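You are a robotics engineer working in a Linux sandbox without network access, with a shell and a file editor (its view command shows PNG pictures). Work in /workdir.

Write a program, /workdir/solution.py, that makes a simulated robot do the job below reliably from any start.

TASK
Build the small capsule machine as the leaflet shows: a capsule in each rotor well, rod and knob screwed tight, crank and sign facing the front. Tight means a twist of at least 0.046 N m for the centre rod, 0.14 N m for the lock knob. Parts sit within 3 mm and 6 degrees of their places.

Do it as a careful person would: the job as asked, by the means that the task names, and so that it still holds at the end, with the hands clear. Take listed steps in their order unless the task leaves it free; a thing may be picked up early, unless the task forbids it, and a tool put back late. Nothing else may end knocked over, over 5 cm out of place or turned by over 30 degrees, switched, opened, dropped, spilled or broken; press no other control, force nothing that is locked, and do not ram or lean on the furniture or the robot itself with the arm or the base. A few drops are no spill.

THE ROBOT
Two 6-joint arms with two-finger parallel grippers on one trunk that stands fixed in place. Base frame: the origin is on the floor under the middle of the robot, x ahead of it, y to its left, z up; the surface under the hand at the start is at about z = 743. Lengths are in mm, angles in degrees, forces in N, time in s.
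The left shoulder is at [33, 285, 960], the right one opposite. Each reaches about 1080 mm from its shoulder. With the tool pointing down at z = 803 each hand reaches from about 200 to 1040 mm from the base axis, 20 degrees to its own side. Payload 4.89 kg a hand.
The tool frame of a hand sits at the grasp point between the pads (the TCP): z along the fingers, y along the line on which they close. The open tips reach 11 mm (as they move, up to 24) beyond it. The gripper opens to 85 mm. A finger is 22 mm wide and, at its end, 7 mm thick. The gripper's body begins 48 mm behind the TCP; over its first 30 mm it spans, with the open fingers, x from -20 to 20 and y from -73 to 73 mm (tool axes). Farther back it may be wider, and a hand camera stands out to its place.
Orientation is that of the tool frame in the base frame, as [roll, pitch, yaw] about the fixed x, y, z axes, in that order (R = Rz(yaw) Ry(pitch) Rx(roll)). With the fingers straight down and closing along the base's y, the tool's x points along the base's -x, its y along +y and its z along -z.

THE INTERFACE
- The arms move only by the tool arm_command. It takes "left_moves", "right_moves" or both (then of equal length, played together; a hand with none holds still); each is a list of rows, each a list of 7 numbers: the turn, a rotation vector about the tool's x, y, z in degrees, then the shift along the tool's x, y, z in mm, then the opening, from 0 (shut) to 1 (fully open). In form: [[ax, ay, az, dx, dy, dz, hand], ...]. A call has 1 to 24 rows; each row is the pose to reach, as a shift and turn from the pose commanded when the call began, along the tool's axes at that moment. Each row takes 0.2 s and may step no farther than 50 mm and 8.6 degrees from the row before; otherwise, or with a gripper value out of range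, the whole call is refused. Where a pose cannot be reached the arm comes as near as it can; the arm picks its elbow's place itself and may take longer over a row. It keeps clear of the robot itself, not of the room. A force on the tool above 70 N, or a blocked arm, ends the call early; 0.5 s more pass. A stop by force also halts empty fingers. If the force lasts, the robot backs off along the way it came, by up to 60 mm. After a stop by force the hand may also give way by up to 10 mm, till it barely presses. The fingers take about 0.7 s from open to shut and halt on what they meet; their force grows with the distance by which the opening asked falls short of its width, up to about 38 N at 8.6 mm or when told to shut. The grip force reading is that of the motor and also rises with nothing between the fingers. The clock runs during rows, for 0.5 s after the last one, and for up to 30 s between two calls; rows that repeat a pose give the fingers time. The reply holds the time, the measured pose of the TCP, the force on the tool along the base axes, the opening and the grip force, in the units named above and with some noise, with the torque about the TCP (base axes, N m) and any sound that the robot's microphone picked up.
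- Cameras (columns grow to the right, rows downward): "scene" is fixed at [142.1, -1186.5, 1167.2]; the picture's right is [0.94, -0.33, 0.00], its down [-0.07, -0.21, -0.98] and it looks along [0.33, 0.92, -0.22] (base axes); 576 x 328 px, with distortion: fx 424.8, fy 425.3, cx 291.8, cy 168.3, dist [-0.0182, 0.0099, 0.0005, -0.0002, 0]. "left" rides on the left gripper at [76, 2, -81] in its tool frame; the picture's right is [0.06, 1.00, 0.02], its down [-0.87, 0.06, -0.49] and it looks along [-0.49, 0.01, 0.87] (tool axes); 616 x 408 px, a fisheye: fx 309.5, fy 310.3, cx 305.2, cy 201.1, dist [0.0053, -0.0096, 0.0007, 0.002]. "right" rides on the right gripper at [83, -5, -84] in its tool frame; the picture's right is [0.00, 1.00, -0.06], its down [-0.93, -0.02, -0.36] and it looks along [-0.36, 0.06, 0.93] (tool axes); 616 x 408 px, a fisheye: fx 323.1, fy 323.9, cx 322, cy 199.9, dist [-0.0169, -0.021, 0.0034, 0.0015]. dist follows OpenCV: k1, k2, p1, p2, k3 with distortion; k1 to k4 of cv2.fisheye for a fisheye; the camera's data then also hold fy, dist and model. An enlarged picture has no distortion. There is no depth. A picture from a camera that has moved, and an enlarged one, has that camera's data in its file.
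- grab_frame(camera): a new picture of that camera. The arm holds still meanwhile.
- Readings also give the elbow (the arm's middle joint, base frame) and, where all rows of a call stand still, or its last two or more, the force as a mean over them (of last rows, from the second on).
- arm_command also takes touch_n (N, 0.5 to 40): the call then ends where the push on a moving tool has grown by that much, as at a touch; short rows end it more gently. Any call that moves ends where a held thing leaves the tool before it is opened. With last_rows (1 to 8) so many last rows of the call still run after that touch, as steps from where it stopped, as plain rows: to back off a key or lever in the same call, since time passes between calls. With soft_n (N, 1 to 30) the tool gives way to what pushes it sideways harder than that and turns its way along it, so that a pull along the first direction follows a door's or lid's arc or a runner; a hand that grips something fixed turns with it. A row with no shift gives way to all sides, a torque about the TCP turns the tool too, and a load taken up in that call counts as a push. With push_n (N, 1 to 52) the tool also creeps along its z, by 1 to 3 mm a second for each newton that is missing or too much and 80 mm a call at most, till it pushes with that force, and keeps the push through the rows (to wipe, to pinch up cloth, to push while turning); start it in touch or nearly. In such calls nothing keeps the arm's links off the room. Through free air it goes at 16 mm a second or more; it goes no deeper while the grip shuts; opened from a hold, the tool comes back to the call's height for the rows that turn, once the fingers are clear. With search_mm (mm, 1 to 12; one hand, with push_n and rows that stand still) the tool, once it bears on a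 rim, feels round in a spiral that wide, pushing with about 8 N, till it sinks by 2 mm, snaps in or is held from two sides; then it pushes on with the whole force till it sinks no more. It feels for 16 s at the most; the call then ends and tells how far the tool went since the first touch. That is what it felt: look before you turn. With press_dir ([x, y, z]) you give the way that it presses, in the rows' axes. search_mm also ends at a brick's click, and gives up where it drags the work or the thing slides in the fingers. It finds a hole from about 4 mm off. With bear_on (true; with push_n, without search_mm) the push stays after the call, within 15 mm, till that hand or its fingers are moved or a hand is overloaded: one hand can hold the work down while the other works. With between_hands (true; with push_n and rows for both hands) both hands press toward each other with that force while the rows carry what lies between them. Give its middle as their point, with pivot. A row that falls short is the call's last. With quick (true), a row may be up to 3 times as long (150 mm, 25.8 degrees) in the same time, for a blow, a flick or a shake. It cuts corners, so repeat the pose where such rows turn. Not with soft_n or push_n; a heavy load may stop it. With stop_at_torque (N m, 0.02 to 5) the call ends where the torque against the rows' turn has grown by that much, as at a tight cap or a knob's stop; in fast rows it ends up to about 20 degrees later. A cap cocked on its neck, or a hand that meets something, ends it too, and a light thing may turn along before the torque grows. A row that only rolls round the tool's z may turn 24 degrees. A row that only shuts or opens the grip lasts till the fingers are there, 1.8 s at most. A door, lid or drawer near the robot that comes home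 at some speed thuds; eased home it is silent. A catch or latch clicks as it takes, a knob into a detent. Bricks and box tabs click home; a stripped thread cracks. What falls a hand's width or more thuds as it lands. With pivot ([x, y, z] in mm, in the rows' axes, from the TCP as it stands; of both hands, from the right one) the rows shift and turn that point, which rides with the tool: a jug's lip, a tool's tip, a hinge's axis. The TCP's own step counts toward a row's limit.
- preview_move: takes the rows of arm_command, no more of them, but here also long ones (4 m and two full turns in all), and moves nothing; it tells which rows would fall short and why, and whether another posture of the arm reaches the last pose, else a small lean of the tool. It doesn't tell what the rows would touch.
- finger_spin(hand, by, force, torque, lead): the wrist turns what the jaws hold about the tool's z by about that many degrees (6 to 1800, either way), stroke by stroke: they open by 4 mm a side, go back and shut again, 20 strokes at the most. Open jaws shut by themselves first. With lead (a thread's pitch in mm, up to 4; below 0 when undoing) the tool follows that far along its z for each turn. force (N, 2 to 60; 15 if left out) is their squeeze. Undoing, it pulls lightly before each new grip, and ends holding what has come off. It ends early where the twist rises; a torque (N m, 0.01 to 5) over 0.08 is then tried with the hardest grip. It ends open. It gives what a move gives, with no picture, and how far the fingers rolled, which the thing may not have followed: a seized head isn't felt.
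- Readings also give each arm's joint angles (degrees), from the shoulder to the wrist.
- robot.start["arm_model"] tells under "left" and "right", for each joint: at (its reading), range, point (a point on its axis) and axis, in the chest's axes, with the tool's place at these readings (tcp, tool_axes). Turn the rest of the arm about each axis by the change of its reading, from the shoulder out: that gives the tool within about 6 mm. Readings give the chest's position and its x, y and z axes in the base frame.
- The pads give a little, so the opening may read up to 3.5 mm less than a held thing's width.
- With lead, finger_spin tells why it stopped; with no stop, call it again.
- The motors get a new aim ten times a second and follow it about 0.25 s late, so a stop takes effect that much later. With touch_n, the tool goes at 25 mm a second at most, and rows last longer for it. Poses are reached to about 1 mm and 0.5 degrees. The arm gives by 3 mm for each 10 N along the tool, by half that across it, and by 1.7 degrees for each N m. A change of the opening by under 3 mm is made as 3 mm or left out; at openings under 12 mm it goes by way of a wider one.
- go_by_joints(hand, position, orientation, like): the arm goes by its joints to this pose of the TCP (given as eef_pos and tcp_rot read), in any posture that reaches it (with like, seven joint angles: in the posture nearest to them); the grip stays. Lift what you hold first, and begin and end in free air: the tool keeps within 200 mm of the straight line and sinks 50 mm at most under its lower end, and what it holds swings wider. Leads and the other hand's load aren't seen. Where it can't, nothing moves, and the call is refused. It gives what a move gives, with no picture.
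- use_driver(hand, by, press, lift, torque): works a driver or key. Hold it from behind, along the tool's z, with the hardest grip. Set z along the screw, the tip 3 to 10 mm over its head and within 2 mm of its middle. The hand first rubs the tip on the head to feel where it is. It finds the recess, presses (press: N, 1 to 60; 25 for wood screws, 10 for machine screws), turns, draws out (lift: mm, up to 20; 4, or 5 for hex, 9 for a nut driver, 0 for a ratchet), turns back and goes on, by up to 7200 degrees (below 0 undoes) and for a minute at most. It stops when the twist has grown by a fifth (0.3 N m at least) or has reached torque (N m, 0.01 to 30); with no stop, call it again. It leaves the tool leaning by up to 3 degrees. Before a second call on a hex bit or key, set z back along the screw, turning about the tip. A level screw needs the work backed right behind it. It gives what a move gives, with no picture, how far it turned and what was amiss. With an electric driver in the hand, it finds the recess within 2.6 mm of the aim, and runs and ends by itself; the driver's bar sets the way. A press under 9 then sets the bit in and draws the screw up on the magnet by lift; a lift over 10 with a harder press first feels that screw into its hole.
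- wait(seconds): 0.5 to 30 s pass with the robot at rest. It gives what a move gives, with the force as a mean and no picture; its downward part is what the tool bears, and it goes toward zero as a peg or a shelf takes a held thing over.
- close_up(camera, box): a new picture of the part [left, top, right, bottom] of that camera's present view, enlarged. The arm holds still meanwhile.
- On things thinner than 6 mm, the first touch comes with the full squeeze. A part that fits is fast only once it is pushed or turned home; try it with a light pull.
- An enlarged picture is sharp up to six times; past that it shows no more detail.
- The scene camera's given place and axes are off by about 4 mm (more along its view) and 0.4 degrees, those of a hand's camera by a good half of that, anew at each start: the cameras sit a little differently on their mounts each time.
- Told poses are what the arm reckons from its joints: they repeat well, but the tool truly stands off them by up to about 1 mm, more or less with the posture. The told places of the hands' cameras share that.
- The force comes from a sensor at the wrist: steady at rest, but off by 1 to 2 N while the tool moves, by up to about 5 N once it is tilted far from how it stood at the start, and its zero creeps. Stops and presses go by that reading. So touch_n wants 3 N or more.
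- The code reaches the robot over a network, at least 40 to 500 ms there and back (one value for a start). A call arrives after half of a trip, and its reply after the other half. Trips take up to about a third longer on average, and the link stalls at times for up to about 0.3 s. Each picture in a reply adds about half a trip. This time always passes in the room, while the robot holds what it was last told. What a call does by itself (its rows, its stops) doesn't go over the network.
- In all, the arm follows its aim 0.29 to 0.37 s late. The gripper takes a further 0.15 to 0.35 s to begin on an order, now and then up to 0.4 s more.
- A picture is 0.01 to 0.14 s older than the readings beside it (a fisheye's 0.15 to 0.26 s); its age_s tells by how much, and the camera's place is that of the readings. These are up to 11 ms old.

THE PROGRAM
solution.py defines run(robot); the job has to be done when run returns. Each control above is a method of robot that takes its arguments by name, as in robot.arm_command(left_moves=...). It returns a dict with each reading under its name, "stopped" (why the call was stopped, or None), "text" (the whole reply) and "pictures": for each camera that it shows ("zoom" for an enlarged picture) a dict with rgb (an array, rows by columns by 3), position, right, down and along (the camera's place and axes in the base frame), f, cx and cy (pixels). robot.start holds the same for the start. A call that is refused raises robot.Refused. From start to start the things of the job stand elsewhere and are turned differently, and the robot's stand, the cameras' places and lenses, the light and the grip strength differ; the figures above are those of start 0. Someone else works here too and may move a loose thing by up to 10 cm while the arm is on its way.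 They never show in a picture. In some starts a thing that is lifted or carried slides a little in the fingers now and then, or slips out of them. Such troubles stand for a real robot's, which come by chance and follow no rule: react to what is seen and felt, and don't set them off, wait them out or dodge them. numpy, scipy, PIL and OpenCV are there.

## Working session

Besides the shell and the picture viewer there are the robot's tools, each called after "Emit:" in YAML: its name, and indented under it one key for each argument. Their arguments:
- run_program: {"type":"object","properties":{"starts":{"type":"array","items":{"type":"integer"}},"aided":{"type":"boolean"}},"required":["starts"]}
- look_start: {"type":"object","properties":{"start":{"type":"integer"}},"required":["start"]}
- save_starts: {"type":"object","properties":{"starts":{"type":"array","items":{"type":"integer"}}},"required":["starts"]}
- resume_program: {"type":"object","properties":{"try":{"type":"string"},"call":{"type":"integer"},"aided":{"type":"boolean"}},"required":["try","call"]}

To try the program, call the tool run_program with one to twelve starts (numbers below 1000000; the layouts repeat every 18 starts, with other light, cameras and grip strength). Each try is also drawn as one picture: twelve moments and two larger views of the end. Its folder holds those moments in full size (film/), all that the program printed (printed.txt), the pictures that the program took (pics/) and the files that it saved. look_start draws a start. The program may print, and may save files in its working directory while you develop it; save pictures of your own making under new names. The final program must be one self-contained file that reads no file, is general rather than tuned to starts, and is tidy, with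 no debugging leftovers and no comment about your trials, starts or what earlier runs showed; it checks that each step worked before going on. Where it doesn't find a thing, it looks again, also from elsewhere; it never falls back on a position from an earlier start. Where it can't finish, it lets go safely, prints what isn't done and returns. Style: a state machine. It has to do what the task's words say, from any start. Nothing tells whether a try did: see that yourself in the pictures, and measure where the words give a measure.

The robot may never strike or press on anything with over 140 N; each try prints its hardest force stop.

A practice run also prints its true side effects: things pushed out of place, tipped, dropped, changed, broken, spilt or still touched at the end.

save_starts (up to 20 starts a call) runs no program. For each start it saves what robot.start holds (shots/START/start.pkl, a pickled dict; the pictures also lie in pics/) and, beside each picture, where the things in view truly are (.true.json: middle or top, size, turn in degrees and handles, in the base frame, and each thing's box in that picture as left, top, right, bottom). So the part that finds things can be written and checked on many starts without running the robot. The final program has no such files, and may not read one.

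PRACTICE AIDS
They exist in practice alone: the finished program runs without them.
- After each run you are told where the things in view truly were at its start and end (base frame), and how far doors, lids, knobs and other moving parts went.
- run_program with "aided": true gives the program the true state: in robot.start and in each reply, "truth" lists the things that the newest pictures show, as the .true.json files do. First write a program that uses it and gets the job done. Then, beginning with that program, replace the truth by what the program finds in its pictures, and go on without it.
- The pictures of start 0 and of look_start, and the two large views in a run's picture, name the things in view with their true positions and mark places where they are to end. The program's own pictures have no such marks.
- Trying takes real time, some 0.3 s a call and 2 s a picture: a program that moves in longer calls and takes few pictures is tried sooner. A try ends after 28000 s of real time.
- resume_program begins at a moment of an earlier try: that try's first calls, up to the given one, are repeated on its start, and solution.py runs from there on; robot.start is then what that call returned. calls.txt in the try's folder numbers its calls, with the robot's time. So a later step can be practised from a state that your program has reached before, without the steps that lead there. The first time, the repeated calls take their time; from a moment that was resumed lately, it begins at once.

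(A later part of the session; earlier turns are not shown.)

```bash
cd /workdir; cat src/f_*.py
```

```text
# ---------------------------------------------------------------- free space

def ball_gap(a, b):
    return (length(a[:, None, :3] - b[:, :3]) - a[:, None, 3] - b[:, 3]).min()


def hand_balls(hand, tool):
    centres = [(0, 0, -10), (0, 0, -65), (0, 0, -140), hand.told_mount[:3, 3] + (6, 0, -16)]
    return np.c_[carry(tool, centres), (62, 75, 45, 32)]


ARM_MARGIN = 25.0


class Room:
    """The table, the things on it, and the ways that are free among them."""

    def __init__(self, hands, table):
        self.hands, self.table, self.scale, self.things = hands, table, 1.0, []
        self.machine = {}  # the things that are built so far, with their poses in the housing's frame
        self.borders = None  # far, left and right; walls stand at the first two
        self.front = None

    def named(self, name):
        return [thing for thing in self.things if thing.name == name]

    def loose(self, name):
        return [thing for thing in self.named(name) if thing not in self.machine]

    def built(self, name):
        return [body for body in self.machine if body.name == name]

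    def but(self, changes):
        """A copy of the room with some things replaced by others, or gone where the other is None."""
        room = copy.copy(self)
        room.things = [changes.get(thing, thing) for thing in self.things if changes.get(thing, thing)]
        room.machine = {changes.get(body, body): seat for body, seat in self.machine.items()}
        return room

    def cloud(self, *left_out):
        """Points on all things but those left out; the machine counts as one thing."""
        if any(thing in self.machine for thing in left_out):
            left_out += tuple(self.machine)
        return np.vstack([np.zeros((0, 3))] + [thing.skin for thing in self.things if thing not in left_out])

    def gap(self, hand, tool, width, cloud, load=None):
        """The least distance from the hand, its arm and its load to the points, the walls and the table."""
        body, links = hand.body(tool, width), hand.links(tool)
        corners = body.world([corner for s in body.shape.solids for corner in itertools.product(*zip(s.low, s.high))])
        balls, walls = np.vstack(links[1:]), self.borders[:2]
        gaps = [body.distance(cloud, 30), 2 + 2 * (corners[:, 2].min() - self.table),
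                (walls[:, 3] - balls[:, :3] @ walls[:, :3].T - balls[:, 3:]).min() - 15,
                (walls[:, 3] - corners @ walls[:, :3].T).min() - 15,
                (balls[:, 2] - balls[:, 3]).min() - self.table - 10,
                2 * ball_gap(hand_balls(hand, tool)[1:], np.vstack(links[:2]))]
        high = cloud[cloud[:, 2] > (balls[:, 2] - balls[:, 3]).min() - 40]
        if len(high):
            gaps.append(ball_gap(balls, np.c_[high[::3], np.full(len(high[::3]), 10)]))
        if load is not None:
            gaps += [load.distance(cloud, 30), load.skin[:, 2].min() - self.table]
        return min(gaps)

    def arm_gap(self, hand, tool, other_tool=None):
        other = hand.other
        other_tool = other.pose if other_tool is None else other_tool
        return ball_gap(np.vstack([*hand.links(tool), hand_balls(hand, tool)]),
                        np.vstack([*other.links(other_tool), hand_balls(other, other_tool)]))

    def allows(self, hand, tool, width, cloud, margin):
        return hand.reaches(tool, reserve=8) and self.gap(hand, tool, width, cloud) > margin

    def route(self, hand, goal):
        """The corners of the lowest free way to the goal, or None."""
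        start, cloud, width = hand.aim, self.cloud(hand.load), max(hand.width, hand.opening)

        def gaps(tool):
            load = hand.load and hand.load.moved(tool @ hand.hold)
            return np.array([self.gap(hand, tool, width, cloud, load), self.arm_gap(hand, tool)])

        ends = [(tool[:3, 3], gaps(tool) - 1.5) for tool in (start, goal)]

        def passes(tool, margin):
            needed = np.min([gap + margin / 70 * length(tool[:3, 3] - end) for end, gap in ends]
                            + [(margin, ARM_MARGIN)], 0)
            near_end = min(length(tool[:3, 3] - end) for end, _ in ends) < 30
            return (near_end or hand.reaches(tool, reserve=-9)) and (gaps(tool) > needed).all()

        def corner(tool, height, pull):
            return pose(unit((hand.base - tool[:3, 3]) * (1, 1, 0)) * pull + Z * max(0.0, height - tool[2, 3])) @ tool

        ways, top = [[goal]], max(start[2, 3], goal[2, 3])
        for pull, rise in itertools.product((0, 90, 200), (15, 50, 100, 160, 230, 300)):
            ways.append([corner(start, top + rise, pull), corner(goal, top + rise, pull), goal])
            if pull:
                ways.append([shift(z=30) @ start, *ways[-1][:2], shift(z=30) @ goal, goal])
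        for margin, way in itertools.product((20, 8, 2), ways):
            if all(passes(tool, margin) for a, b in zip([start] + way, way) for tool in hand.path(a, b, 25, 12)):
                return way
        return None

    def places(self, body, count):
        """Poses in which the body could rest clear of the other things: roomy spots near the middle come first."""
        spots = grid(450, 20) + (600, 0, self.table)
        foot = np.r_[body.middle[:2], body.skin[:, 2].min() if body.pose[2, 2] < 0.99 else body.pose[2, 3]]
        reach = length((body.skin - foot)[:, :2]).max()
        space = KDTree(self.cloud(body)[:, :2]).query(spots[:, :2])[0] - reach
        inside = np.c_[self.borders[:, 3] - spots @ self.borders[:, :3].T - 100,
                       spots @ self.borders[0, :3] - self.front].min(1) - reach
        cost = length(spots[:, :2] - (540, 0)) - 3 * np.minimum(space, 70)
        cost[(space < 6) | (inside < 0)] = np.inf
        poses = []
        for _ in range(count):
            if np.isfinite(cost.min()):
                spot = spots[cost.argmin()]
                cost[length(spots - spot) < 70] = np.inf
                poses += [pose(spot) @ turn(Z, angle) @ pose(-foot) @ body.pose
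                          for angle in sorted(range(-150, 181, 30), key=abs)]
        return poses

    def first_allowed(self, hand, tools):
        cloud = self.cloud(hand.load)
        return next((tool for tool in tools if self.allows(hand, tool, FULL_WIDTH, cloud, 25)), None)

    def parking(self, hand):
        tools = [hand.rolled(pose((hand.base[0] + 320, aside * hand.base[1], self.table + 330)) @ POINTING_DOWN, 0)
                 for aside in np.arange(1.0, 0.1, -0.1)]
        tool = self.first_allowed(hand, tools)
        return tools[-1] if tool is None else tool

    def viewpoint(self, hand, target, cost, distances, dips, keep_from=()):
        """The free tool pose of least cost(azimuth, dip, distance) from which the camera sees the target."""
        cloud, outward = self.cloud(), heading(target - hand.base)
        options = itertools.product(outward + np.arange(-150, 151, 15), dips, distances)
        for azimuth, dip, distance in sorted(options, key=lambda o: cost(*o) + abs(o[0] - outward) / 200):
            tool = hand.looking(target, distance, azimuth, dip)
            eye = (tool @ hand.mount)[:3, 3]
            if (self.allows(hand, tool, FULL_WIDTH, cloud, 25)
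                    and not any(leaflet.hides(target[None], eye)[0] for leaflet in self.named("leaflet"))
                    and all(self.arm_gap(hand, tool, other) > ARM_MARGIN + 20 for other in keep_from)):
                return tool
        return None


# ---------------------------------------------------------------- planning

BACK_OFF = 55.0
STAND_OFF = 140.0
LIFT = 35.0
SET_DOWN = np.array([LIFT * Z, 10 * Z, 0 * Z])
MARGINS = (8.0, 3.0, 0.7)


@dataclass
class Plan:
    """How one hand takes a part and where it brings it: to its seat on a base, to the other hand or to the table."""

    part: Body
    hand: Hand
    grasp: Grasp
    opening: float = 0.0
    base: Body = None
    seat: np.ndarray = None
    way: np.ndarray = None
    onward: "Plan" = None  # the plan of the hand that takes the part over

    def tool(self, at):
        """The tool's pose with the part at a pose."""
        return at @ inverse(self.grasp.hold(self.part.scale))

    @property
    def width(self):
        return self.grasp.width * self.part.scale

    def stations(self):
        """The part's poses along its way in."""
        origin = self.base.pose if self.base else np.eye(4)
        return [origin @ pose(offset) @ self.seat for offset in self.way]


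def first(options):
    return next((option for option in options if option is not None), None)


def free_seats(room, step):
    """The part that the step builds on, and the places on it that are still empty."""
    base = room.built(step.base)[0]
    taken = [base.local(body.pose[:3, 3]) for body in room.built(step.part)]
    return base, [np.array(seat) * room.scale for seat in step.seats if all(length(seat - t) > 10 for t in taken)]


def fitting_grasps(step):
    """The grasps with which a part can be fitted: screws are held along their axis."""
    return [grasp for grasp in GRASPS[step.part] if grasp.tips[2, 2] < (-0.999 if step.torque else -0.7)]


def takings(room, part, margin, goal, hands=None, grasps=None):
    """The ways in which the fingers get round the part, the handiest for bringing it to a goal first."""
    cloud, skin = room.cloud(part), part.skin
    plans = [Plan(part, hand, grasp) for hand in hands or room.hands for grasp in grasps or GRASPS[part.name]]

    def cost(plan):
        take, put, hand = plan.tool(part.pose), plan.tool(goal), plan.hand
        return plan.grasp.cost + 4 * hand.stretch(take) + 2 * hand.stretch(put) ** 4 + abs(hand.roll(take)) / 150

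    for plan in sorted((plan for plan in plans if plan.tool(part.pose)[2, 2] < 0.4), key=cost):
        tool = plan.tool(part.pose)
        poses = [tool @ shift(z=-back) for back in (0, BACK_OFF / 2, BACK_OFF)] + [shift(z=LIFT) @ tool]
        opening = first(width for width in np.minimum(FULL_WIDTH, (plan.width + 18, plan.width + 10))
                        if all(room.allows(plan.hand, p, width, cloud, margin) for p in poses)
                        and plan.hand.body(tool, width).distance(skin) > 0.7)
        if opening:
            yield replace(plan, opening=opening)


def putting(room, plan, seats, margin, spare=0.0):
    """The plan with the first seat that the hand gets to, cut short by up to the spare length where it would touch."""
    hand, part, back = plan.hand, plan.part, unit(plan.way[-2] - plan.way[-1])
    cloud, others = room.cloud(part), room.cloud(part, plan.base)
    for seat, short in itertools.product(seats, np.arange(0, spare + 0.1, 2)):
        cut = replace(plan, seat=seat, way=np.vstack([plan.way[:-1], plan.way[-1] + short * back]))
        tools = [plan.tool(station) for station in cut.stations()[::-1]]
        tools.append(tools[0] @ shift(z=-LIFT))
        if (all(hand.reaches(tool, reserve=8) for tool in tools)
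                and all(room.gap(hand, tool, plan.width + extra, cloud) > 0.7 for tool in tools for extra in (9, 0))
                and all(hand.body(tool, plan.width + 9).distance(others) > margin for tool in tools)
                and all(part.moved(station).distance(others) > margin for station in cut.stations())):
            return cut
    return None


def fitting(room, part, step, hands=None, grasps=None, margins=MARGINS):
    """The handiest plan that brings the part straight to a seat, or None."""
    base, places = free_seats(room, step)
    seats = [pose(place) @ turn(Z, angle) for place in places for angle in step.turns]
    for margin in margins:
        for plan in takings(room, part, margin, base.pose @ seats[0], hands, grasps or fitting_grasps(step)):
            plan, roll = replace(plan, base=base, way=np.array(step.way) * part.scale), plan.hand.roll
            wanted = 0.7 * roll(plan.tool(part.pose))
            handiest = sorted(seats, key=lambda seat: abs(roll(plan.tool(base.pose @ seat)) - wanted))
            if plan := putting(room, plan, handiest, margin, step.spare):
                return plan
    return None


def shiftings(room, body, count, margins=MARGINS):
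    """Plans that put the body down at other places on the table, one for each place."""
    plans = next(filter(None, (list(takings(room, body, margin, body.pose)) for margin in margins)), [])
    plans = [plan for hand in room.hands for plan in [plan for plan in plans if plan.hand is hand][:6]]
    for place in room.places(body, count) if plans else ():
        if plan := first(putting(room, replace(plan, way=SET_DOWN), [place], 5.0) for plan in plans):
            yield plan


def meetings(room, plan):
    """Poses in which the hand could hold its part out with the top toward the other hand, the easiest first."""
    giver, options, cloud = plan.hand, [], room.cloud(plan.part)
    across = unit((giver.other.base - giver.base) * (1, 1, 0))
    for ahead, azimuth, dip, roll in itertools.product((480, 580), range(-45, 46, 15), (-20, 0, 22, 45, 67),
                                                       range(0, 360, 30)):
        tool = (shift(ahead, 0, room.table + 300) @ turn(Z, heading(across) + azimuth) @ turn(Y, dip - 90)
                @ POINTING_DOWN @ turn(Z, roll))
        at = tool @ plan.grasp.hold(plan.part.scale)
        other = giver.other.rolled(at @ POINTING_DOWN @ shift(z=-50), 0)
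        pairs = (giver, tool), (giver.other, other)
        if other[2, 2] < 0.36 and other[:3, 2] @ across < 0.1 and all(h.reaches(t, reserve=15) for h, t in pairs):
            options.append((sum((t[2, 2] + 1) ** 2 + 2 * (t[:3, 2] @ h.wrist_axes(t)[1]) ** 4 for h, t in pairs), at))
    for _, at in sorted(options, key=lambda option: option[0])[:40]:
        if all(room.allows(giver, plan.tool(at) @ shift(z=-back), plan.width, cloud, 20) for back in (0, STAND_OFF)):
            yield at


def handing_over(room, part, step):
    """A plan in which one hand takes the part as it lies and the other takes it over and fits it, or None."""
    for plan in (plan for margin in MARGINS for hand in room.hands
                 for plan in itertools.islice(takings(room, part, margin, part.pose, [hand]), 3)):
        taker = plan.hand.other
        giver = np.vstack([plan.hand.body(plan.tool(part.pose), plan.width + extra).skin for extra in (0, 9)])
        gaps = {offer.grasp: min(taker.body(offer.tool(part.pose), offer.width + extra).distance(giver, 10)
                                 for extra in (0, 18))
                for offer in (Plan(part, taker, grasp) for grasp in fitting_grasps(step))}
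        grasps = [grasp for grasp, gap in gaps.items() if gap > max(1.5, 0.7 * max(gaps.values()))]
        for at in meetings(room, plan) if grasps and can_fit(room, part, step, 0.7, [taker]) else ():
            there = part.moved(at)
            onward = fitting(room.but({part: there}), there, step, [taker], grasps, MARGINS[-1:])
            if onward:
                waiting = onward.tool(at) @ shift(z=-STAND_OFF)
                if (room.allows(taker, waiting, onward.opening, room.cloud(part), 20)
                        and room.arm_gap(taker, waiting, plan.tool(at)) > 0):
                    return replace(plan, seat=at, way=np.zeros((1, 3)), onward=replace(onward, part=part))
    return None


def can_fit(room, part, step, margin, hands=None):
    """Whether a hand could bring the part in, however it had taken it."""
    base, places = free_seats(room, step)
    plans = (Plan(part, hand, grasp, base=base, way=np.array(step.way) * part.scale)
             for hand in hands or room.hands for grasp in fitting_grasps(step))
    return any(putting(room, plan, [pose(places[0])], margin, step.spare) for plan in plans)


def awkwardness(room, steps, most):
    """How much moving about the steps would need before their parts can go in, counted up to the most."""
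    count = 0
    for step in steps:
        part = first(room.loose(step.part))
        if count < most and part and room.built(step.base) and not room.built(step.part):
            if step.part not in ("capsule", "guard"):
                if not can_fit(room, part, step, 12.0):
                    count += 9
                elif not fitting(room, part, step, margins=(3.0,)):
                    count += {"knob": 0, "plate": 2, "rod": 3, "sign": 3}.get(step.part, 1)
            base, places = free_seats(room, step)
            seated = part.moved(base.pose @ pose(places[0]))
            room = room.but({part: seated})
            room.machine[seated] = None
    return count


def housing_move(room, steps):
    """A plan that stands the housing where the rest of the job is handier, or None."""
    handiest, least = None, awkwardness(room, steps, 30)
    log('awkward', least)  #D
    for plan in shiftings(room, room.built("housing")[0], 5) if least > 1 else ():
        moved = {body: body.moved(plan.seat @ seat) for body, seat in room.machine.items()}
        count = awkwardness(room.but(moved), steps, least)
        if count < least:
            handiest, least = plan, count
            log('  better', count, plan.seat[:2, 3], heading(plan.seat[:3, 0]))  #D
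        if least <= 1:
            break
    return handiest


def relay(room, part, step, onward):
    """A plan that puts the part down where the onward planner can deal with it, or None."""
    for plan in shiftings(room, part, 6 if onward is fitting else 2):
        there = part.moved(plan.seat)
        if onward(room.but({part: there}), there, step):
            return plan
    return None


def clearing(room, part, step):
    """A plan that moves another part out of the way of this one, or None."""
    def free(trial):
        return can_fit(trial, part, step, 5.0) and first(takings(trial, part, MARGINS[-1], part.pose))

    def distance(thing):
        return min(length(thing.middle - body.middle) - thing.radius for body in (part, *room.machine))

    others = [thing for thing in room.things if thing.name in GRASPS and thing not in (part, *room.machine)]
    for thing in sorted(others, key=distance) if not free(room) else ():
        for plan in shiftings(room, thing, 8) if free(room.but({thing: None})) else ():
            if free(room.but({thing: thing.moved(plan.seat)})):
                return plan
    return None


def plans_for(room, steps, may_move_housing):
    """What could be done next toward the first of the steps, the simplest first; None where it cannot."""
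    step = steps[0]
    parts = room.loose(step.part)
    if may_move_housing and len(room.machine) == 1:
        yield housing_move(room, steps)
    yield from (fitting(room, part, step) for part in parts)
    yield from (clearing(room, part, step) for part in parts)
    yield from (relay(room, part, step, fitting) for part in parts if part.name not in ("rod", "sign"))
    yield from (handing_over(room, part, step) for part in parts)
    yield from (relay(room, part, step, handing_over) for part in parts)
    if not room.built("rotor"):
        yield housing_move(room, steps)
```

```bash
cd /workdir; sed -n 1,290p src/g_*.py
```

```text
# ---------------------------------------------------------------- the job

class State(enum.Enum):
    SURVEY = enum.auto()
    CALIBRATE = enum.auto()
    INVENTORY = enum.auto()
    PLAN = enum.auto()
    APPROACH = enum.auto()
    GRIP = enum.auto()
    CARRY = enum.auto()
    SET_DOWN = enum.auto()
    HAND_OVER = enum.auto()
    ALIGN = enum.auto()
    INSERT = enum.auto()
    RUN_DOWN = enum.auto()
    TIGHTEN = enum.auto()
    RELEASE = enum.auto()
    PUSH_HOME = enum.auto()
    CHECK = enum.auto()
    INSPECT = enum.auto()
    RECOVER = enum.auto()
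    END = enum.auto()


TOLD_TABLE_HEIGHT = 743.0
MOST_VISITS = {State.SURVEY: 7, State.PLAN: 14, State.ALIGN: 12, State.RUN_DOWN: 10, State.PUSH_HOME: 4,
               State.RECOVER: 6}  # for each step


class Job:
    def __init__(self, robot):
        self.rig = Rig(robot)
        self.room = Room(self.rig.hands, TOLD_TABLE_HEIGHT)
        self.housing = Body(SHAPES["housing"], shift(z=TOLD_TABLE_HEIGHT), 0.96, "housing")
        self.room.machine[self.housing] = np.eye(4)
        self.state, self.steps, self.visits = State.SURVEY, list(STEPS), collections.Counter()
        self.views, self.calibrated = [], False
        self.plan = self.taken_from = self.watcher = None
        self.handlers = {
            State.SURVEY: self.survey, State.CALIBRATE: self.calibrate, State.INVENTORY: self.inventory,
            State.PLAN: self.make_plan, State.APPROACH: self.approach, State.GRIP: self.grip,
            State.CARRY: self.bring, State.SET_DOWN: self.set_down, State.HAND_OVER: self.hand_over,
            State.ALIGN: self.align, State.INSERT: self.insert, State.RUN_DOWN: self.run_down,
            State.TIGHTEN: self.tighten, State.RELEASE: self.release, State.PUSH_HOME: self.push_home,
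            State.CHECK: self.check, State.INSPECT: self.inspect, State.RECOVER: self.recover}

    def run(self):
        while self.state is not State.END:
            mark(self)  #D
            self.visits[self.state] += 1
            if self.visits[self.state] > MOST_VISITS.get(self.state, 20):
                break
            try:
                self.state = self.handlers[self.state]()
            except Trouble as trouble:
                print(f"{self.state.name}: {trouble}")
                log('TROUBLE', trouble)  #D
                self.state = State.RECOVER
        self.finish()

    def finish(self):
        for tidy, hand in itertools.product((self.put_down, self.park), self.rig.hands):
            with contextlib.suppress(Trouble):
                tidy(hand)
        if self.state is State.END:
            print("The machine is built.")
        else:
            print("Not done: " + (", ".join(step.part for step in self.steps) or "the last check of the scoop"))

    @property
    def step(self):
        return self.steps[0]

    @property
    def part(self):
        return self.plan.part

    def place_machine(self, at):
        """Stand the machine level on the table, with each part in the middle of its seat."""
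        level = pose((*at[:2, 3], self.room.table)) @ turn(Z, heading(at[:3, 0]))
        for body, seat in self.room.machine.items():
            body.pose = level @ seat

    def landmarks(self):
        """The machine's parts that show clearly."""
        names = ("housing", "hopper", "cover") if self.room.built("hopper") else ("housing", "rotor")
        return [body for body in self.room.machine if body.name in names]

    # ------------------------------------------------------------ moving

    def travel(self, hand, goal):
        way = self.room.route(hand, goal)
        if (way is None or self.room.arm_gap(hand, goal) < ARM_MARGIN) and hand.other.load is None:
            self.go(hand.other, self.room.route(hand.other, self.room.parking(hand.other)))
            self.watcher = None
            way = self.room.route(hand, goal)
        self.go(hand, way)

    def go(self, hand, way):
        if way is None:
            raise Trouble(f"no free way for the {hand.name} hand")
        corners = [corner for corner in way for _ in range(2)]
        stopped = self.rig.slide(hand, *corners, step=20 if hand.load else 40, settle=1)
        if not stopped and 3 < apart(hand.pose, way[-1])[0] < 30:
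            stopped = self.rig.slide(hand, way[-1])
        if stopped or apart(hand.pose, way[-1])[0] > 3:
            raise Trouble(f"the {hand.name} hand did not arrive: {stopped or 'out of reach'}")

    def park(self, hand):
        self.travel(hand, self.room.parking(hand))

    def let_go(self, hand, rise=BACK_OFF):
        hand.load = None
        self.rig.set_jaws(hand, hand.width + 9)
        self.rig.slide(hand, hand.aim @ shift(z=-rise), step=15)

    def put_down(self, hand):
        """Put what the hand holds where it was taken, or else on a free spot, or else straight down."""
        room, part = self.room, hand.load
        if part is None:
            return
        cloud = room.cloud(part)
        tools = [spot @ inverse(hand.hold) for spot in (self.taken_from, *room.places(resting(part, 0, room.table), 4))]
        tool = first(tool for tool in tools if room.allows(hand, shift(z=4) @ tool, hand.width + 9, cloud, 0))
        with contextlib.suppress(Trouble):
            if tool is not None:
                self.travel(hand, shift(z=LIFT) @ tool)
        if hand.load is not None:
            self.rig.feel(hand, shift(z=room.table - part.skin[:, 2].min()) @ hand.aim)
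            self.let_go(hand)

    def post_watcher(self):
        """Put the other hand where its camera sees the seat from the side, out of the working arm's way."""
        plan, part, hand, post = self.plan, self.part, self.plan.hand.other, None
        if plan.base:
            stations = plan.stations()
            take, put = shift(z=BACK_OFF) @ plan.tool(part.pose), plan.tool(stations[0])
            busy = [take, *plan.hand.path(shift(z=100) @ take, put, 100, 45), plan.tool(stations[-1])]
            if self.step.torque:
                busy += [put @ turn(Z, angle) for angle in range(45, 360, 45)]
            target = stations[-2][:3, 3]
            own = heading(target - (put @ plan.hand.mount)[:3, 3])
            facing = heading(self.housing.pose[:3, 1])

            def cost(azimuth, dip, distance):
                behind = max(0, abs(wrap(azimuth - facing)) - 60) / 30 * (part.name in ("plate", "scoop"))
                return np.cos(np.radians(azimuth - own)) ** 2 + behind + distance / 200 + dip / 40

            post = self.room.viewpoint(hand, target, cost, (260, 320, 390, 470), (25, 35, 48), busy)
        hand.opening = FULL_WIDTH
        self.travel(hand, self.room.parking(hand) if post is None else post)
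        self.watcher = None if post is None else hand

    # ------------------------------------------------------------ looking

    def look_from(self, hand, target, azimuths, dip, distance):
        """Bring the camera as near as may be to one of the azimuths, a dip and a distance; tells if it got there."""
        def cost(azimuth, steep, far):
            return (np.abs(wrap(azimuth - np.array(azimuths))).min() + abs(steep - dip)) / 30 + far / 60

        post = self.room.viewpoint(hand, target, cost, distance + np.array([0, 60, 130]), (35, 50, 65, 85),
                                   [hand.other.pose])
        if post is not None:
            hand.opening = FULL_WIDTH
            self.travel(hand, post)
        return post is not None

    def look_at_machine(self, target, hands=None):
        """Close-ups from the hands, with the machine laid on them in the first hand's reckoning."""
        self.place_machine(self.housing.pose)
        views = [self.rig.close_up(hand, target, 90) for hand in hands or (self.plan.hand, self.watcher) if hand]
        keep(self.state.name.lower() + '_' + self.part.name, views)  #D
        landmarks, centre, things = self.landmarks(), self.housing.world((0, 0, DECK)), self.room.things
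        before = self.housing.pose  #D
        for reach, angles in ((6, (-1.5, 0, 1.5)), (18, range(-39, 40, 3))):
            locks, shares = zip(*[lock_on(view, landmarks, centre, things, reach, (0,), angles) for view in views])
            for lock, share in zip(locks, shares):
                if share < 0.5:
                    lock.move_to(np.zeros(7))
                lock.spread = (1.2, 1.2, 1.2, 0.15, 0.15, 0.15) if lock is not locks[0] else ()
            if max(shares) >= 0.5:
                freedoms = [Freedom(dict.fromkeys(self.room.machine, pose(centre)), (20, 20, 1, 0, 0, 30)), *locks]
                share = fit(views, landmarks, freedoms, things, (1.5, 1.2, 1.0, 0.6))
                log('machine', shares, share, delta(before, self.housing.pose)[[0, 1, 2, 5]], locks[-1].value[:3])  #D
                return views, freedoms
        shot('lost_machine', views, landmarks, things)  #D
        raise Trouble("the machine is not where it was")

    def see_in_fingers(self, hand, views):
        """Find how the load has slid between the pads; gives that freedom."""
        part = hand.load
        before = part.pose  #D
        grip = Freedom({part: hand.pose @ shift(z=15)}, (6, 0.7, 6, 0.7, 8, 0.7))
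        share = search(views, [part], grip, turns_about(Y, range(-16, 17, 2) if part.name != "capsule" else (0,)),
                       grid(10, 1.0, hand.pose[:3, 0], hand.pose[:3, 2]), self.room.things)
        log('in hand', share, merit(views, [part], self.room.things), delta(before, part.pose))  #D
        grip.spread = (6, 1.5, 6, 1.5, 8, 1.5)
        return grip

    def seating(self, part, seat, views, outward):
        """Lay the part on the views near its seat; gives how far off it is, in mm and degrees."""
        part.pose = seated = self.housing.pose @ seat
        spread = (3, 3, 3) if part.name == "capsule" else (3, 3, 3, 1, 1, 1)
        share = search(views, [part], free(part, spread), [()], np.outer(np.arange(25), outward), self.room.things)
        log('SEATED', part.name, share, merit(views, [part], self.room.things), delta(seated, part.pose))  #D
        shot('check_' + part.name, views, [*self.landmarks(), part], self.room.things)  #D
        if share < 0.33:
            raise Trouble(f"the {part.name} is not on its seat")
        return apart(seated, part.pose)

    # ------------------------------------------------------------ states: finding the things

    def survey(self):
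        """Look over the whole table, from other places each time, and find the machine."""
        rig, room = self.rig, self.room
        for hand in rig.hands:
            hand.opening = FULL_WIDTH
        self.place_machine(self.housing.pose)
        views = self.views = [rig.frame(hand) for hand in rig.hands if room.borders is None]
        stagger = (0, -1, 1)[(self.visits[State.SURVEY] - 1) % 3]
        for ahead, aside, dip in ((820, 0.4, 60), (820, 0.9, 60), (450, 0.9, 75), (450, 0.4, 75)):
            if not self.calibrated and views:
                room.borders = table_borders(views, room.table)
            for hand in rig.hands:
                spots = [np.array([hand.base[0] + ahead + 50 * stagger, share * hand.base[1], room.table])
                         for share in np.arange(aside, 0.2, -0.1)]
                post = room.first_allowed(hand, [hand.looking(spot, 460 / np.sin(np.radians(dip)), 20 * stagger, dip)
                                                 for spot in spots])
                if post is not None:
                    self.travel(hand, post)
                    views.append(rig.frame(hand))
        keep('survey', views)  #D
        finder, known, room.things = Finder(views, room), room.things, room.named("leaflet")
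        if not room.things:
            rating, leaflet = finder.leaflet()
            log('leaflet', rating, room.borders[:, 3])  #D
            room.things += [leaflet] * int(rating > 0.2)
        settings = (5.0, 2.0) if self.calibrated else (8.0, 4.0, (8, 0, 0, 20, 0.04))
        rating, housing = best(finder.anywhere(self.landmarks(), 2, *settings))
        log('housing', rating, housing and (housing.pose[:3, 3], heading(housing.pose[:3, 0]), housing.scale))  #D
        if rating < 0.15:
            room.things = known or room.things
            return State.SURVEY
        room.things += room.machine
        if not self.calibrated:
            self.housing.pose, self.housing.scale = housing.pose, housing.scale
            return State.CALIBRATE
        self.place_machine(housing.pose)
        return State.INVENTORY

    def calibrate(self):
        """Measure on the housing how the cameras sit on the hands, the kit's scale and the table's height."""
        rig, room, housing = self.rig, self.room, self.housing
        target, views = housing.world((0, 0, 70)), []
        for hand in rig.hands:
            self.park(hand.other)
            for side, dip, distance in ((-85, 50, 250), (0, 85, 230), (0, 70, 450), (85, 50, 250)):
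                if self.look_from(hand, target, [heading(target - hand.base) + side], dip, distance):
                    views.append(rig.close_up(hand, target, 95))
        keep('calib', views)  #D
        locks = {view: lock_on(view, [housing], target, (), 12, range(-20, 21, 4), (0,)) for view in views}
        views = [view for view, (_, share) in locks.items() if share > 0.55]
        log('locks', [share for _, share in locks.values()])  #D
        if any(sum(view.hand is hand for view in views) < 2 for hand in rig.hands):
            return State.SURVEY
        housing.pose = max((housing.pose @ turn(Z, angle) for angle in SQUARE),
                           key=lambda turned: merit(views, [housing.moved(turned)], ()))
        postures = [locks[view][0] for view in views]
        for posture in postures:
            posture.spread = (0.35, 0.35, 0.35, 0.1, 0.1, 0.1)
        mounts = [Freedom({view: view.pose for view in views + self.views if view.hand is hand},
                          (2, 2, 5, 0.25, 0.25, 0.25)) for hand in rig.hands]
        share = fit(views, [housing], [free(housing, (9, 9, 9, 0, 0, 5, 0.04)), *mounts, *postures], (),
                    (1, 1, 1, 0.7, 0.5))
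        log('calib', share, housing.scale, housing.pose[:3, 3], [m.value[:6] for m in mounts], heading(housing.pose[:3, 0]))  #D
        if share < 0.6:
            return State.SURVEY
        for hand, mount in zip(rig.hands, mounts):
            hand.mount_error = twist(mount.value)
        room.table, room.scale, self.calibrated = housing.pose[2, 3], housing.scale, True
        return State.INVENTORY

    def inventory(self):
        room, finder = self.room, Finder(self.views, self.room)
        needed, seats = collections.Counter(["capsule holder", "sign holder"] + [step.part for step in self.steps]), {}
        for step in self.steps[:1]:
            base, places = free_seats(room, step)
            seats[step.part] = [base.pose @ pose(place) for place in places]
```

```bash
cd /workdir; sed -n 291,600p src/g_*.py; cat src/z_dev.py
```

```text
        for name in ("cover", "rotor", "scoop", "guard", "capsule holder", "sign holder", "capsule", "knob",
                     "hopper", "plate", "sign", "rod"):
            if needed[name]:
                finder.add(name, needed[name], seats.get(name, ()))
        audit(self)  #D
        self.views = []
        if room.front is None:
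            room.front = (room.cloud() @ room.borders[0, :3]).min()
        missing = [name for name, count in needed.items() if len(room.loose(name)) < count]
        if missing:
            print("Not seen: " + ", ".join(missing))
        return State.SURVEY if missing and self.visits[State.SURVEY] < 2 else State.PLAN

    def make_plan(self):
        self.place_machine(self.housing.pose)
        if not self.steps:
            return State.INSPECT
        if not self.room.loose(self.step.part):
            return State.SURVEY
        plan = first(plans_for(self.room, self.steps, self.visits[State.SET_DOWN] < 2))
        if plan is None:
            raise Trouble(f"no hand can bring the {self.step.part} to its seat")
        log('plan', plan.part.name, plan.hand.name, 'seat' if plan.base else 'over' if plan.onward else plan.seat[:2, 3], plan.grasp.cost, plan.opening, plan.way[-1])  #D
        self.plan = plan
        return State.APPROACH

    # ------------------------------------------------------------ states: taking and carrying

    def approach(self):
        """Hover over the part and see exactly how it lies."""
        plan, part, hand, things = self.plan, self.part, self.plan.hand, self.room.things
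        self.post_watcher()
        views, face, lying = [], heading(part.pose[:3, 1]), part.pose[2, 2] < 0.99
        if (lying or part.name == "sign") and self.look_from(hand, part.middle, (face, face + 180), 55, 200):
            views.append(self.rig.close_up(hand, part.middle, part.radius + 25))
        hand.opening = plan.opening
        self.travel(hand, plan.tool(part.pose) @ shift(z=-BACK_OFF))
        views.append(self.rig.close_up(hand, part.middle, part.radius + 25))
        keep('hover_' + part.name, views)  #D
        rated = settle(views, [part], things, 10, 1.2, (0.7, 0, 0, 20), lying or part.name in ("sign", "knob"))
        rating, seen = best([(1.1 * rated[0][0], rated[0][1]), *rated])
        expected, part.pose = part.pose, seen.pose
        share = fit(views[-1:], [part], [free(part, (0.3, 0.3, 0.1, 0, 0, 0.3))], things, (1, 0.7, 0.5))
        log('hover', [r for r, _ in rated], share, delta(expected, part.pose))  #D
        shot('hover_' + part.name, views, [part], things)  #D
        if rating < 0.2 or share < 0.35:
            raise Trouble(f"the {part.name} is not where it was")
        self.taken_from = part.pose
        return State.GRIP if apart(expected, part.pose)[1] < 30 else State.PLAN

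    def grip(self):
        rig, plan, part, hand = self.rig, self.plan, self.part, self.plan.hand
        hold, tool = plan.grasp.hold(part.scale), plan.tool(part.pose)
        rig.slide(hand, tool @ shift(z=-BACK_OFF + 5), settle=0)
        rig.feel(hand, tool, step=5)
        if apart(hand.pose, tool)[0] < 2.5:
            rig.set_jaws(hand, plan.width - 6 if part.name == "capsule" else 0)
        log('grip', hand.width, plan.width, delta(tool, hand.pose)[:3], hand.force)  #D
        if not max(1.0, plan.width - 3.5) < hand.width < plan.width + 2:
            rig.set_jaws(hand, plan.opening)
            rig.slide(hand, tool @ shift(z=-STAND_OFF if hand.other.load else -BACK_OFF))
            raise Trouble(f"the fingers missed the {part.name}")
        seen = inverse(hand.pose) @ part.pose
        hand.take(part, pose((seen[:3, 3] - hold[:3, 3]) * (1, 0, 1)) @ hold)
        if hand.other.load:
            self.let_go(hand.other, STAND_OFF)
            self.post_watcher()
        elif plan.base and length(np.linspace(*plan.stations()[-2:], 20)[:, :3, 3] - part.pose[:3, 3]).min() < 8:
            return State.ALIGN
        else:
            rig.slide(hand, shift(z=LIFT) @ hand.aim, step=10, settle=0)
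        return State.CARRY

    def bring(self):
        plan, hand = self.plan, self.plan.hand
        self.travel(hand, plan.stations()[0] @ inverse(hand.hold))
        return State.ALIGN if plan.base else State.HAND_OVER if plan.onward else State.SET_DOWN

    def set_down(self):
        plan, hand = self.plan, self.plan.hand
        self.rig.feel(hand, shift(z=-0.5) @ plan.seat @ inverse(hand.hold))
        self.let_go(hand)
        self.part.pose = plan.seat
        return State.PLAN

    def hand_over(self):
        """Bring the free hand before the part that the other holds out, and see how the part sits there."""
        plan = self.plan = self.plan.onward
        part, hand = self.part, plan.hand
        hand.opening = plan.opening
        self.travel(hand, plan.tool(part.pose) @ shift(z=-STAND_OFF))
        self.rig.slide(hand, plan.tool(part.pose) @ shift(z=-BACK_OFF), step=20)
        views = [self.rig.close_up(h, part.middle, part.radius + 25) for h in (hand.other, hand)]
        keep('over_' + part.name, views)  #D
        self.see_in_fingers(hand.other, views)
        before = part.pose  #D
        share = fit(views[-1:], [part], [free(part, (0.7, 0.7, 0.7))], (), (1.5, 1, 0.7, 0.5))
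        log('offered', share, delta(before, part.pose))  #D
        shot('over_' + part.name, views, [part])  #D
        hand.other.hold = inverse(hand.other.pose) @ part.pose
        return State.GRIP

    # ------------------------------------------------------------ states: fitting

    def align(self):
        """See how the part sits in the fingers and where its seat is, and bring it to the mouth of the seat."""
        plan, part, hand, things = self.plan, self.part, self.plan.hand, self.room.things
        if self.watcher is None:
            self.post_watcher()
        for look in range(2):
            views, freedoms = self.look_at_machine(plan.stations()[-2][:3, 3])
            freedoms.append(self.see_in_fingers(hand, views))
            if plan.base is not self.housing:
                freedoms.append(free(plan.base, (0.3, 0.3, 0.2, 0, 0, 0.5)))
            fit(views, [*self.landmarks(), part], freedoms, things, (1.5, 1.0, 0.6, 0.5))
            shot('work_' + part.name, views, [*self.landmarks(), part], things)  #D
            hand.hold = inverse(hand.pose) @ part.pose
            if part.name == "capsule":
                hand.hold = pose(carry(inverse(hand.pose), part.middle), plan.grasp.hold(part.scale)[:3, :3]) @ pose(
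                    -part.shape.middle * part.scale)
            if look == 0:
                self.rig.feel(hand, *[station @ inverse(hand.hold) for station in plan.stations()[:-1]], step=6)
        return State.INSERT

    def remaining(self):
        """How far the part is from the end of its way in, and the direction of that way."""
        stations = self.plan.stations()
        inward = unit(stations[-1][:3, 3] - stations[-2][:3, 3])
        return (stations[-1][:3, 3] - self.part.pose[:3, 3]) @ inward, inward

    def insert(self):
        """Ease the part in, feeling round where it bears on a rim; a screw that resists a light pull has caught."""
        rig, plan, hand, step = self.rig, self.plan, self.plan.hand, self.step
        tools, near = [station @ inverse(hand.hold) for station in plan.stations()], 2.7 + step.spare
        rig.feel(hand, tools[-2], tools[-1], step=2.5, force=5)
        left, inward = self.remaining()
        log('insert', left, delta(plan.stations()[-1], self.part.pose)[:3], hand.force)  #D
        if left > near:
            rig.follow(hand, [hand.aim] * 2, push_n=8, search_mm=3, press_dir=list(inward @ hand.aim[:3, :3]))
            left, inward = self.remaining()
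            log('search', left, delta(plan.stations()[-1], self.part.pose), hand.force)  #D
        mouth = pose((tools[-2][:3, 3] - hand.aim[:3, 3]) @ inward * inward) @ hand.aim
        if left <= near or step.torque and rig.feel(hand, mouth, step=2, force=3):
            return State.RUN_DOWN if step.torque else State.RELEASE
        rig.slide(hand, mouth, tools[0], step=8)
        if self.visits[State.ALIGN] % 4 == 0:
            raise Trouble(f"the {step.part} does not go in")
        return State.ALIGN

    def run_down(self):
        """Spin the part down its thread till the twist begins to rise."""
        rig, plan, hand = self.rig, self.plan, self.plan.hand
        if hand.load is not None:
            hand.load, square = None, plan.tool(self.part.pose)
            if length((square - hand.pose)[:2, 3]) > 1.2 or apart(square, hand.pose)[1] > 1.5:
                rig.set_jaws(hand, hand.width + 6)
                rig.slide(hand, square, step=3)
        reply = rig.call("finger_spin", hand=hand.name, by=1800, force=20, torque=0.03, lead=1.0)
        hand.rest()
        hand.opening = hand.width
        return State.TIGHTEN if reply["stopped"] else State.RUN_DOWN

    def tighten(self):
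        """Turn on to well above the twist that is asked for, pressing down so that the housing stays put."""
        rig, plan, hand, asked = self.rig, self.plan, self.plan.hand, self.step.torque
        height = plan.tool(plan.base.pose @ plan.seat)[2, 3] + 2
        rig.slide(hand, hand.rolled(shift(z=height - hand.aim[2, 3]) @ hand.aim, -140))
        unloaded, twists = hand.torque[2], []
        rig.set_jaws(hand, 0)
        while hand.roll(hand.aim) < 140 and (len(twists) < 8 or max(twists[-3:]) > 0.04):
            rows = [hand.aim @ turn(Z, angle) for angle in (0, 0, 2, 4, 6, 8)]
            rig.follow(hand, rows, push_n=5 + 60 * asked)
            twists.append(hand.torque[2] - unloaded)
            log('twist', twists[-1], hand.force, hand.pose[:3, 3])  #D
            if sum(reading > 1.7 * asked + 0.05 for reading in twists[-3:]) >= 2:
                return State.RELEASE
        return State.RELEASE if np.median(twists[-5:]) > 1.2 * asked else State.RUN_DOWN

    def release(self):
        self.let_go(self.plan.hand, 100 if self.part.name in ("capsule", "guard") else BACK_OFF)
        return State.PUSH_HOME if self.part.name == "scoop" else State.CHECK

    def push_home(self):
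        """Push the scoop the rest of its way with the finger tips."""
        rig, room, housing, width = self.rig, self.room, self.housing, 20
        inward, face, cloud = housing.pose[:3, 1], housing.world((0, -74.5, 19)), room.cloud()
        homes = [pose(face, (housing.pose @ turn(X, lean))[:3, :3]) @ shift(y=-10) @ turn(Z, roll) @ POINTING_DOWN
                 @ shift(z=1 - tip_reach(width)) for lean in (20, 30, 40) for roll in (90, -90)]
        ways = [(hand, [pose(-28 * inward) @ home @ shift(z=-BACK_OFF), pose(-28 * inward) @ home, home])
                for hand in rig.hands for home in homes]
        ways.sort(key=lambda way: sum(apart(way[0].pose, way[1][0])))
        for hand, (above, before, home) in ways:
            if (all(room.allows(hand, tool, width, cloud, 2) for tool in (above, before))
                    and room.allows(hand, home, width, cloud[cloud[:, 2] > face[2] + 15], 1)):
                hand.opening = width
                self.travel(hand, above)
                rig.slide(hand, before, step=15)
                rig.feel(hand, pose(inward) @ home, step=2, force=3)
                log('push', (hand.pose[:3, 3] - home[:3, 3]) @ inward)  #D
                rig.slide(hand, before, above, step=15)
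                return State.CHECK if self.steps else State.INSPECT
        raise Trouble("no hand can push the scoop home")

    def check(self):
        part, plan = self.part, self.plan
        seat = self.room.machine[plan.base] @ plan.seat
        part.pose = self.housing.pose @ seat
        views, _ = self.look_at_machine(part.pose[:3, 3])
        distance, angle = self.seating(part, seat, views, -self.remaining()[1])
        if distance > 2.7 or angle > 5:
            return State.PUSH_HOME if part.name == "scoop" else State.PLAN
        self.room.machine[part] = pose(seat[:3, 3])
        self.steps.pop(0)
        self.visits.clear()
        return State.PLAN

    def inspect(self):
        """See that the scoop, which nothing holds, is still home."""
        scoop = self.room.built("scoop")[0]
        face, inward = self.housing.world((0, -70, 25)), self.housing.pose[:3, 1]
        for hand in sorted(self.rig.hands, key=lambda hand: hand.base @ inward):
            self.park(hand.other)
            if self.look_from(hand, face, heading(inward) + np.array([-60, 60]), 35, 260):
                views, _ = self.look_at_machine(face, [hand])
                if self.seating(scoop, self.room.machine[scoop], views, -inward)[0] > 2.2:
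                    return State.PUSH_HOME
                break
        return State.END

    def recover(self):
        for hand in self.rig.hands:
            self.put_down(hand)
        return State.SURVEY


def run(robot):
    Job(robot).run()


# ======== development harness
import pickle, time, traceback
np.set_printoptions(precision=2, suppress=True, linewidth=200)
_LOG = []; _KEEP = []; _N = [0, 0.0, time.time()]; _JOB = []; _TRUTH = {}
NAMES = {'machine housing': 'housing', 'prize scoop': 'scoop', 'coin plate': 'plate', 'capsule rotor': 'rotor', 'mini capsule': 'capsule', 'rotor guard': 'guard', 'capsule hopper': 'hopper', 'hopper cover': 'cover', 'header sign': 'sign', 'centre rod': 'rod', 'lock knob': 'knob', 'slotted holder': 'sign holder', 'capsule holder': 'capsule holder', 'leaflet': 'leaflet'}
def _fmt(a):
    if isinstance(a, (float, np.floating)): return f'{a:.3f}' if abs(a) < 2 else f'{a:.1f}'
    if isinstance(a, dict): return '{' + ' '.join(f'{k}:{_fmt(v)}' for k, v in a.items()) + '}'
    if isinstance(a, np.ndarray): return '[' + ' '.join(f'{v:.2f}' for v in a.ravel()) + ']'
    if isinstance(a, (list, tuple)): return '(' + ' '.join(map(_fmt, a)) + ')'
    return str(a)
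def log(*a):
    line = f'{_N[0]:3d} {_N[1]:5.0f}s {time.time() - _N[2]:4.0f}r ' + ' '.join(map(_fmt, a))
    _LOG.append(line)
    if not _JOB: print(line)
def delta(a, b):
    d = inverse(a) @ b
    return np.r_[d[:3, 3], rotation_vector(d)]
def overlay(view, bodies, screens=()):
    im = np.ascontiguousarray(view.rgb).copy()
    for i, b in enumerate(bodies):
        for u in view.pixels(b.world(view.edges(b, screens)[:, :3])):
            cv2.circle(im, tuple(np.round(u * 16).astype(int).tolist()), 12, (255, 0, 0) if i == len(bodies) - 1 else (0, 255, 0), -1, cv2.LINE_AA, 4)
    return im[::-1, ::-1]
def shot(tag, views, bodies, screens=()):
    if _JOB: cv2.imwrite(f'o{_N[0]:03d}_{tag}.jpg', np.hstack([cv2.resize(overlay(v, bodies, screens), (616, 616)) for v in views])[..., ::-1])
def keep(tag, views):
    if not _JOB: return
    job = _JOB[0]
    _KEEP.append(dict(tag=tag, call=_N[0], views=[dict(pic={k: v for k, v in w.picture.items() if k != 'rgb'}, jpg=cv2.imencode('.jpg', w.rgb, [cv2.IMWRITE_JPEG_QUALITY, 97, cv2.IMWRITE_JPEG_SAMPLING_FACTOR, cv2.IMWRITE_JPEG_SAMPLING_FACTOR_444])[1], hand=w.hand.name, hands=w.hands_state) for w in views],
                      things=[(t.name, t.pose.copy(), t.scale, t in job.room.machine, bool(job.plan) and t is job.part) for t in job.room.things], table=job.room.table,
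                      mounts=[h.mount_error.copy() for h in job.rig.hands], truth=_TRUTH.get('last')))
_view_init = View.__init__
def _vi(self, picture, hand, hands):
    _view_init(self, picture, hand, hands); self.picture = picture; self.hands_state = [(h.pose.copy(), h.width) for h in hands]
View.__init__ = _vi
_call = Rig.call
def _c(self, control, **kw):
    _N[0] += 1
    r = _call(self, control, **kw)
    _N[1] = r.get('clock', _N[1])
    if r.get('truth'): _TRUTH['last'] = r['truth']
    extra = [l.replace('the force on the tool changed by as much as was asked; the commanded pose now lies on the row\'s line, as far along as the tool got', 'touch') for l in r['text'].split('\n') if not l.startswith(('left_', 'right_', 'chest', 'clock', 'left joints', 'right joints', 'taken', 'head pan')) and 'of its own' not in l]
    if extra: log('   >', control, extra)
    return r
Rig.call = _c
def truth_body(t, scale):
    name = NAMES[t['name']]; shape = SHAPES[name]
    F = pose(t['centre']) @ turn(Z, t['yaw']) @ turn(X, t['tilt'])
    if name == 'leaflet':
        return Body(shape, F @ shift(0, -t['size'][1] / 2 + 3, -t['size'][2] / 2) @ turn(X, -25), t['size'][0] / 430, name)
    mid = {'housing': (0, -3.8, 56.4), 'plate': (0, -11, 26), 'knob': (0, 0, 10.5), 'rod': (0, 0, 46.8)}.get(name, shape.middle)
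    return Body(shape, F @ pose(-np.array(mid) * scale), scale, name)
def audit(job):
    log('things', ' '.join(f"{t.name.replace(' ', '_')}:{t.middle[0]:.0f},{t.middle[1]:.0f},{t.middle[2] - job.room.table:.0f}/{heading(t.pose[:3, 0]):.0f}" for t in job.room.things if t not in job.room.machine))
    if not _JOB: return
    ims = [cv2.resize(overlay(v, job.room.things, job.room.things), (616, 408)) for v in job.views[-8:]]
    cv2.imwrite(f'survey{_N[0]:03d}.jpg', np.vstack([np.hstack(ims[i:i + 2]) for i in range(0, len(ims) - 1, 2)])[..., ::-1])
import io
_STATES = []
def _named(job):
    d = {('shape', k): v for k, v in SHAPES.items()}; d['robot'] = job.rig.robot; d['job'] = job
    d.update({('step', i): v for i, v in enumerate(STEPS)}); d.update({('state', v.name): v for v in State})
    d.update({('grasp', k, i): g for k, v in GRASPS.items() for i, g in enumerate(v)})
    d.update({('class', k): v for k, v in globals().items() if isinstance(v, type) and v.__module__ == Job.__module__})
    return d
def mark(job):
    log('--', job.state.name, job.steps[0].part if job.steps else '')
    if not _JOB: return
    ids = {id(v): k for k, v in _named(job).items()}; f = io.BytesIO()
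    class P(pickle.Pickler):
        def persistent_id(self, o): return 'view' if isinstance(o, View) else ids.get(id(o))
    P(f).dump({k: v for k, v in job.__dict__.items() if k != 'handlers'}); _STATES.append((_N[0], job.state.name, f.getvalue()))
def restore(job, blob):
    named = _named(job)
    class U(pickle.Unpickler):
        def persistent_load(self, k): return named.get(k)
    job.__dict__.update(U(io.BytesIO(blob)).load())
def run(robot):
    if RESUME:
        import base64, zlib, types
        first, _N[0], blob = pickle.loads(zlib.decompress(base64.b64decode(RESUME)))
        start = dict(first['start'], pictures={h: dict(p, rgb=np.zeros((408, 616, 3), np.uint8)) for h, p in first['pics'].items()})
        job = Job(types.SimpleNamespace(start=start)); job.rig.robot = robot; restore(job, blob); _KEEP.append(first)
    else:
        job = Job(robot)
        _KEEP.append(dict(tag='start', start={k: v for k, v in robot.start.items() if k != 'pictures'}, pics={h: {k: v for k, v in robot.start['pictures'][h].items() if k != 'rgb'} for h in HANDS}))
    _JOB.append(job); _N[2] = time.time()
    if ONLY is not None: job.steps = [s for s in job.steps if s.part in ONLY]
    try:
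        job.run()
    except Exception:
        log(traceback.format_exc()); print(traceback.format_exc()[-300:])
    log('end; left to do:', [s.part for s in job.steps], 'cpu', time.process_time())
    open('log.txt', 'w').write('\n'.join(_LOG) + '\n')
    pickle.dump(_KEEP, open('keep.pkl', 'wb')); pickle.dump(_STATES, open('states.pkl', 'wb'))
```

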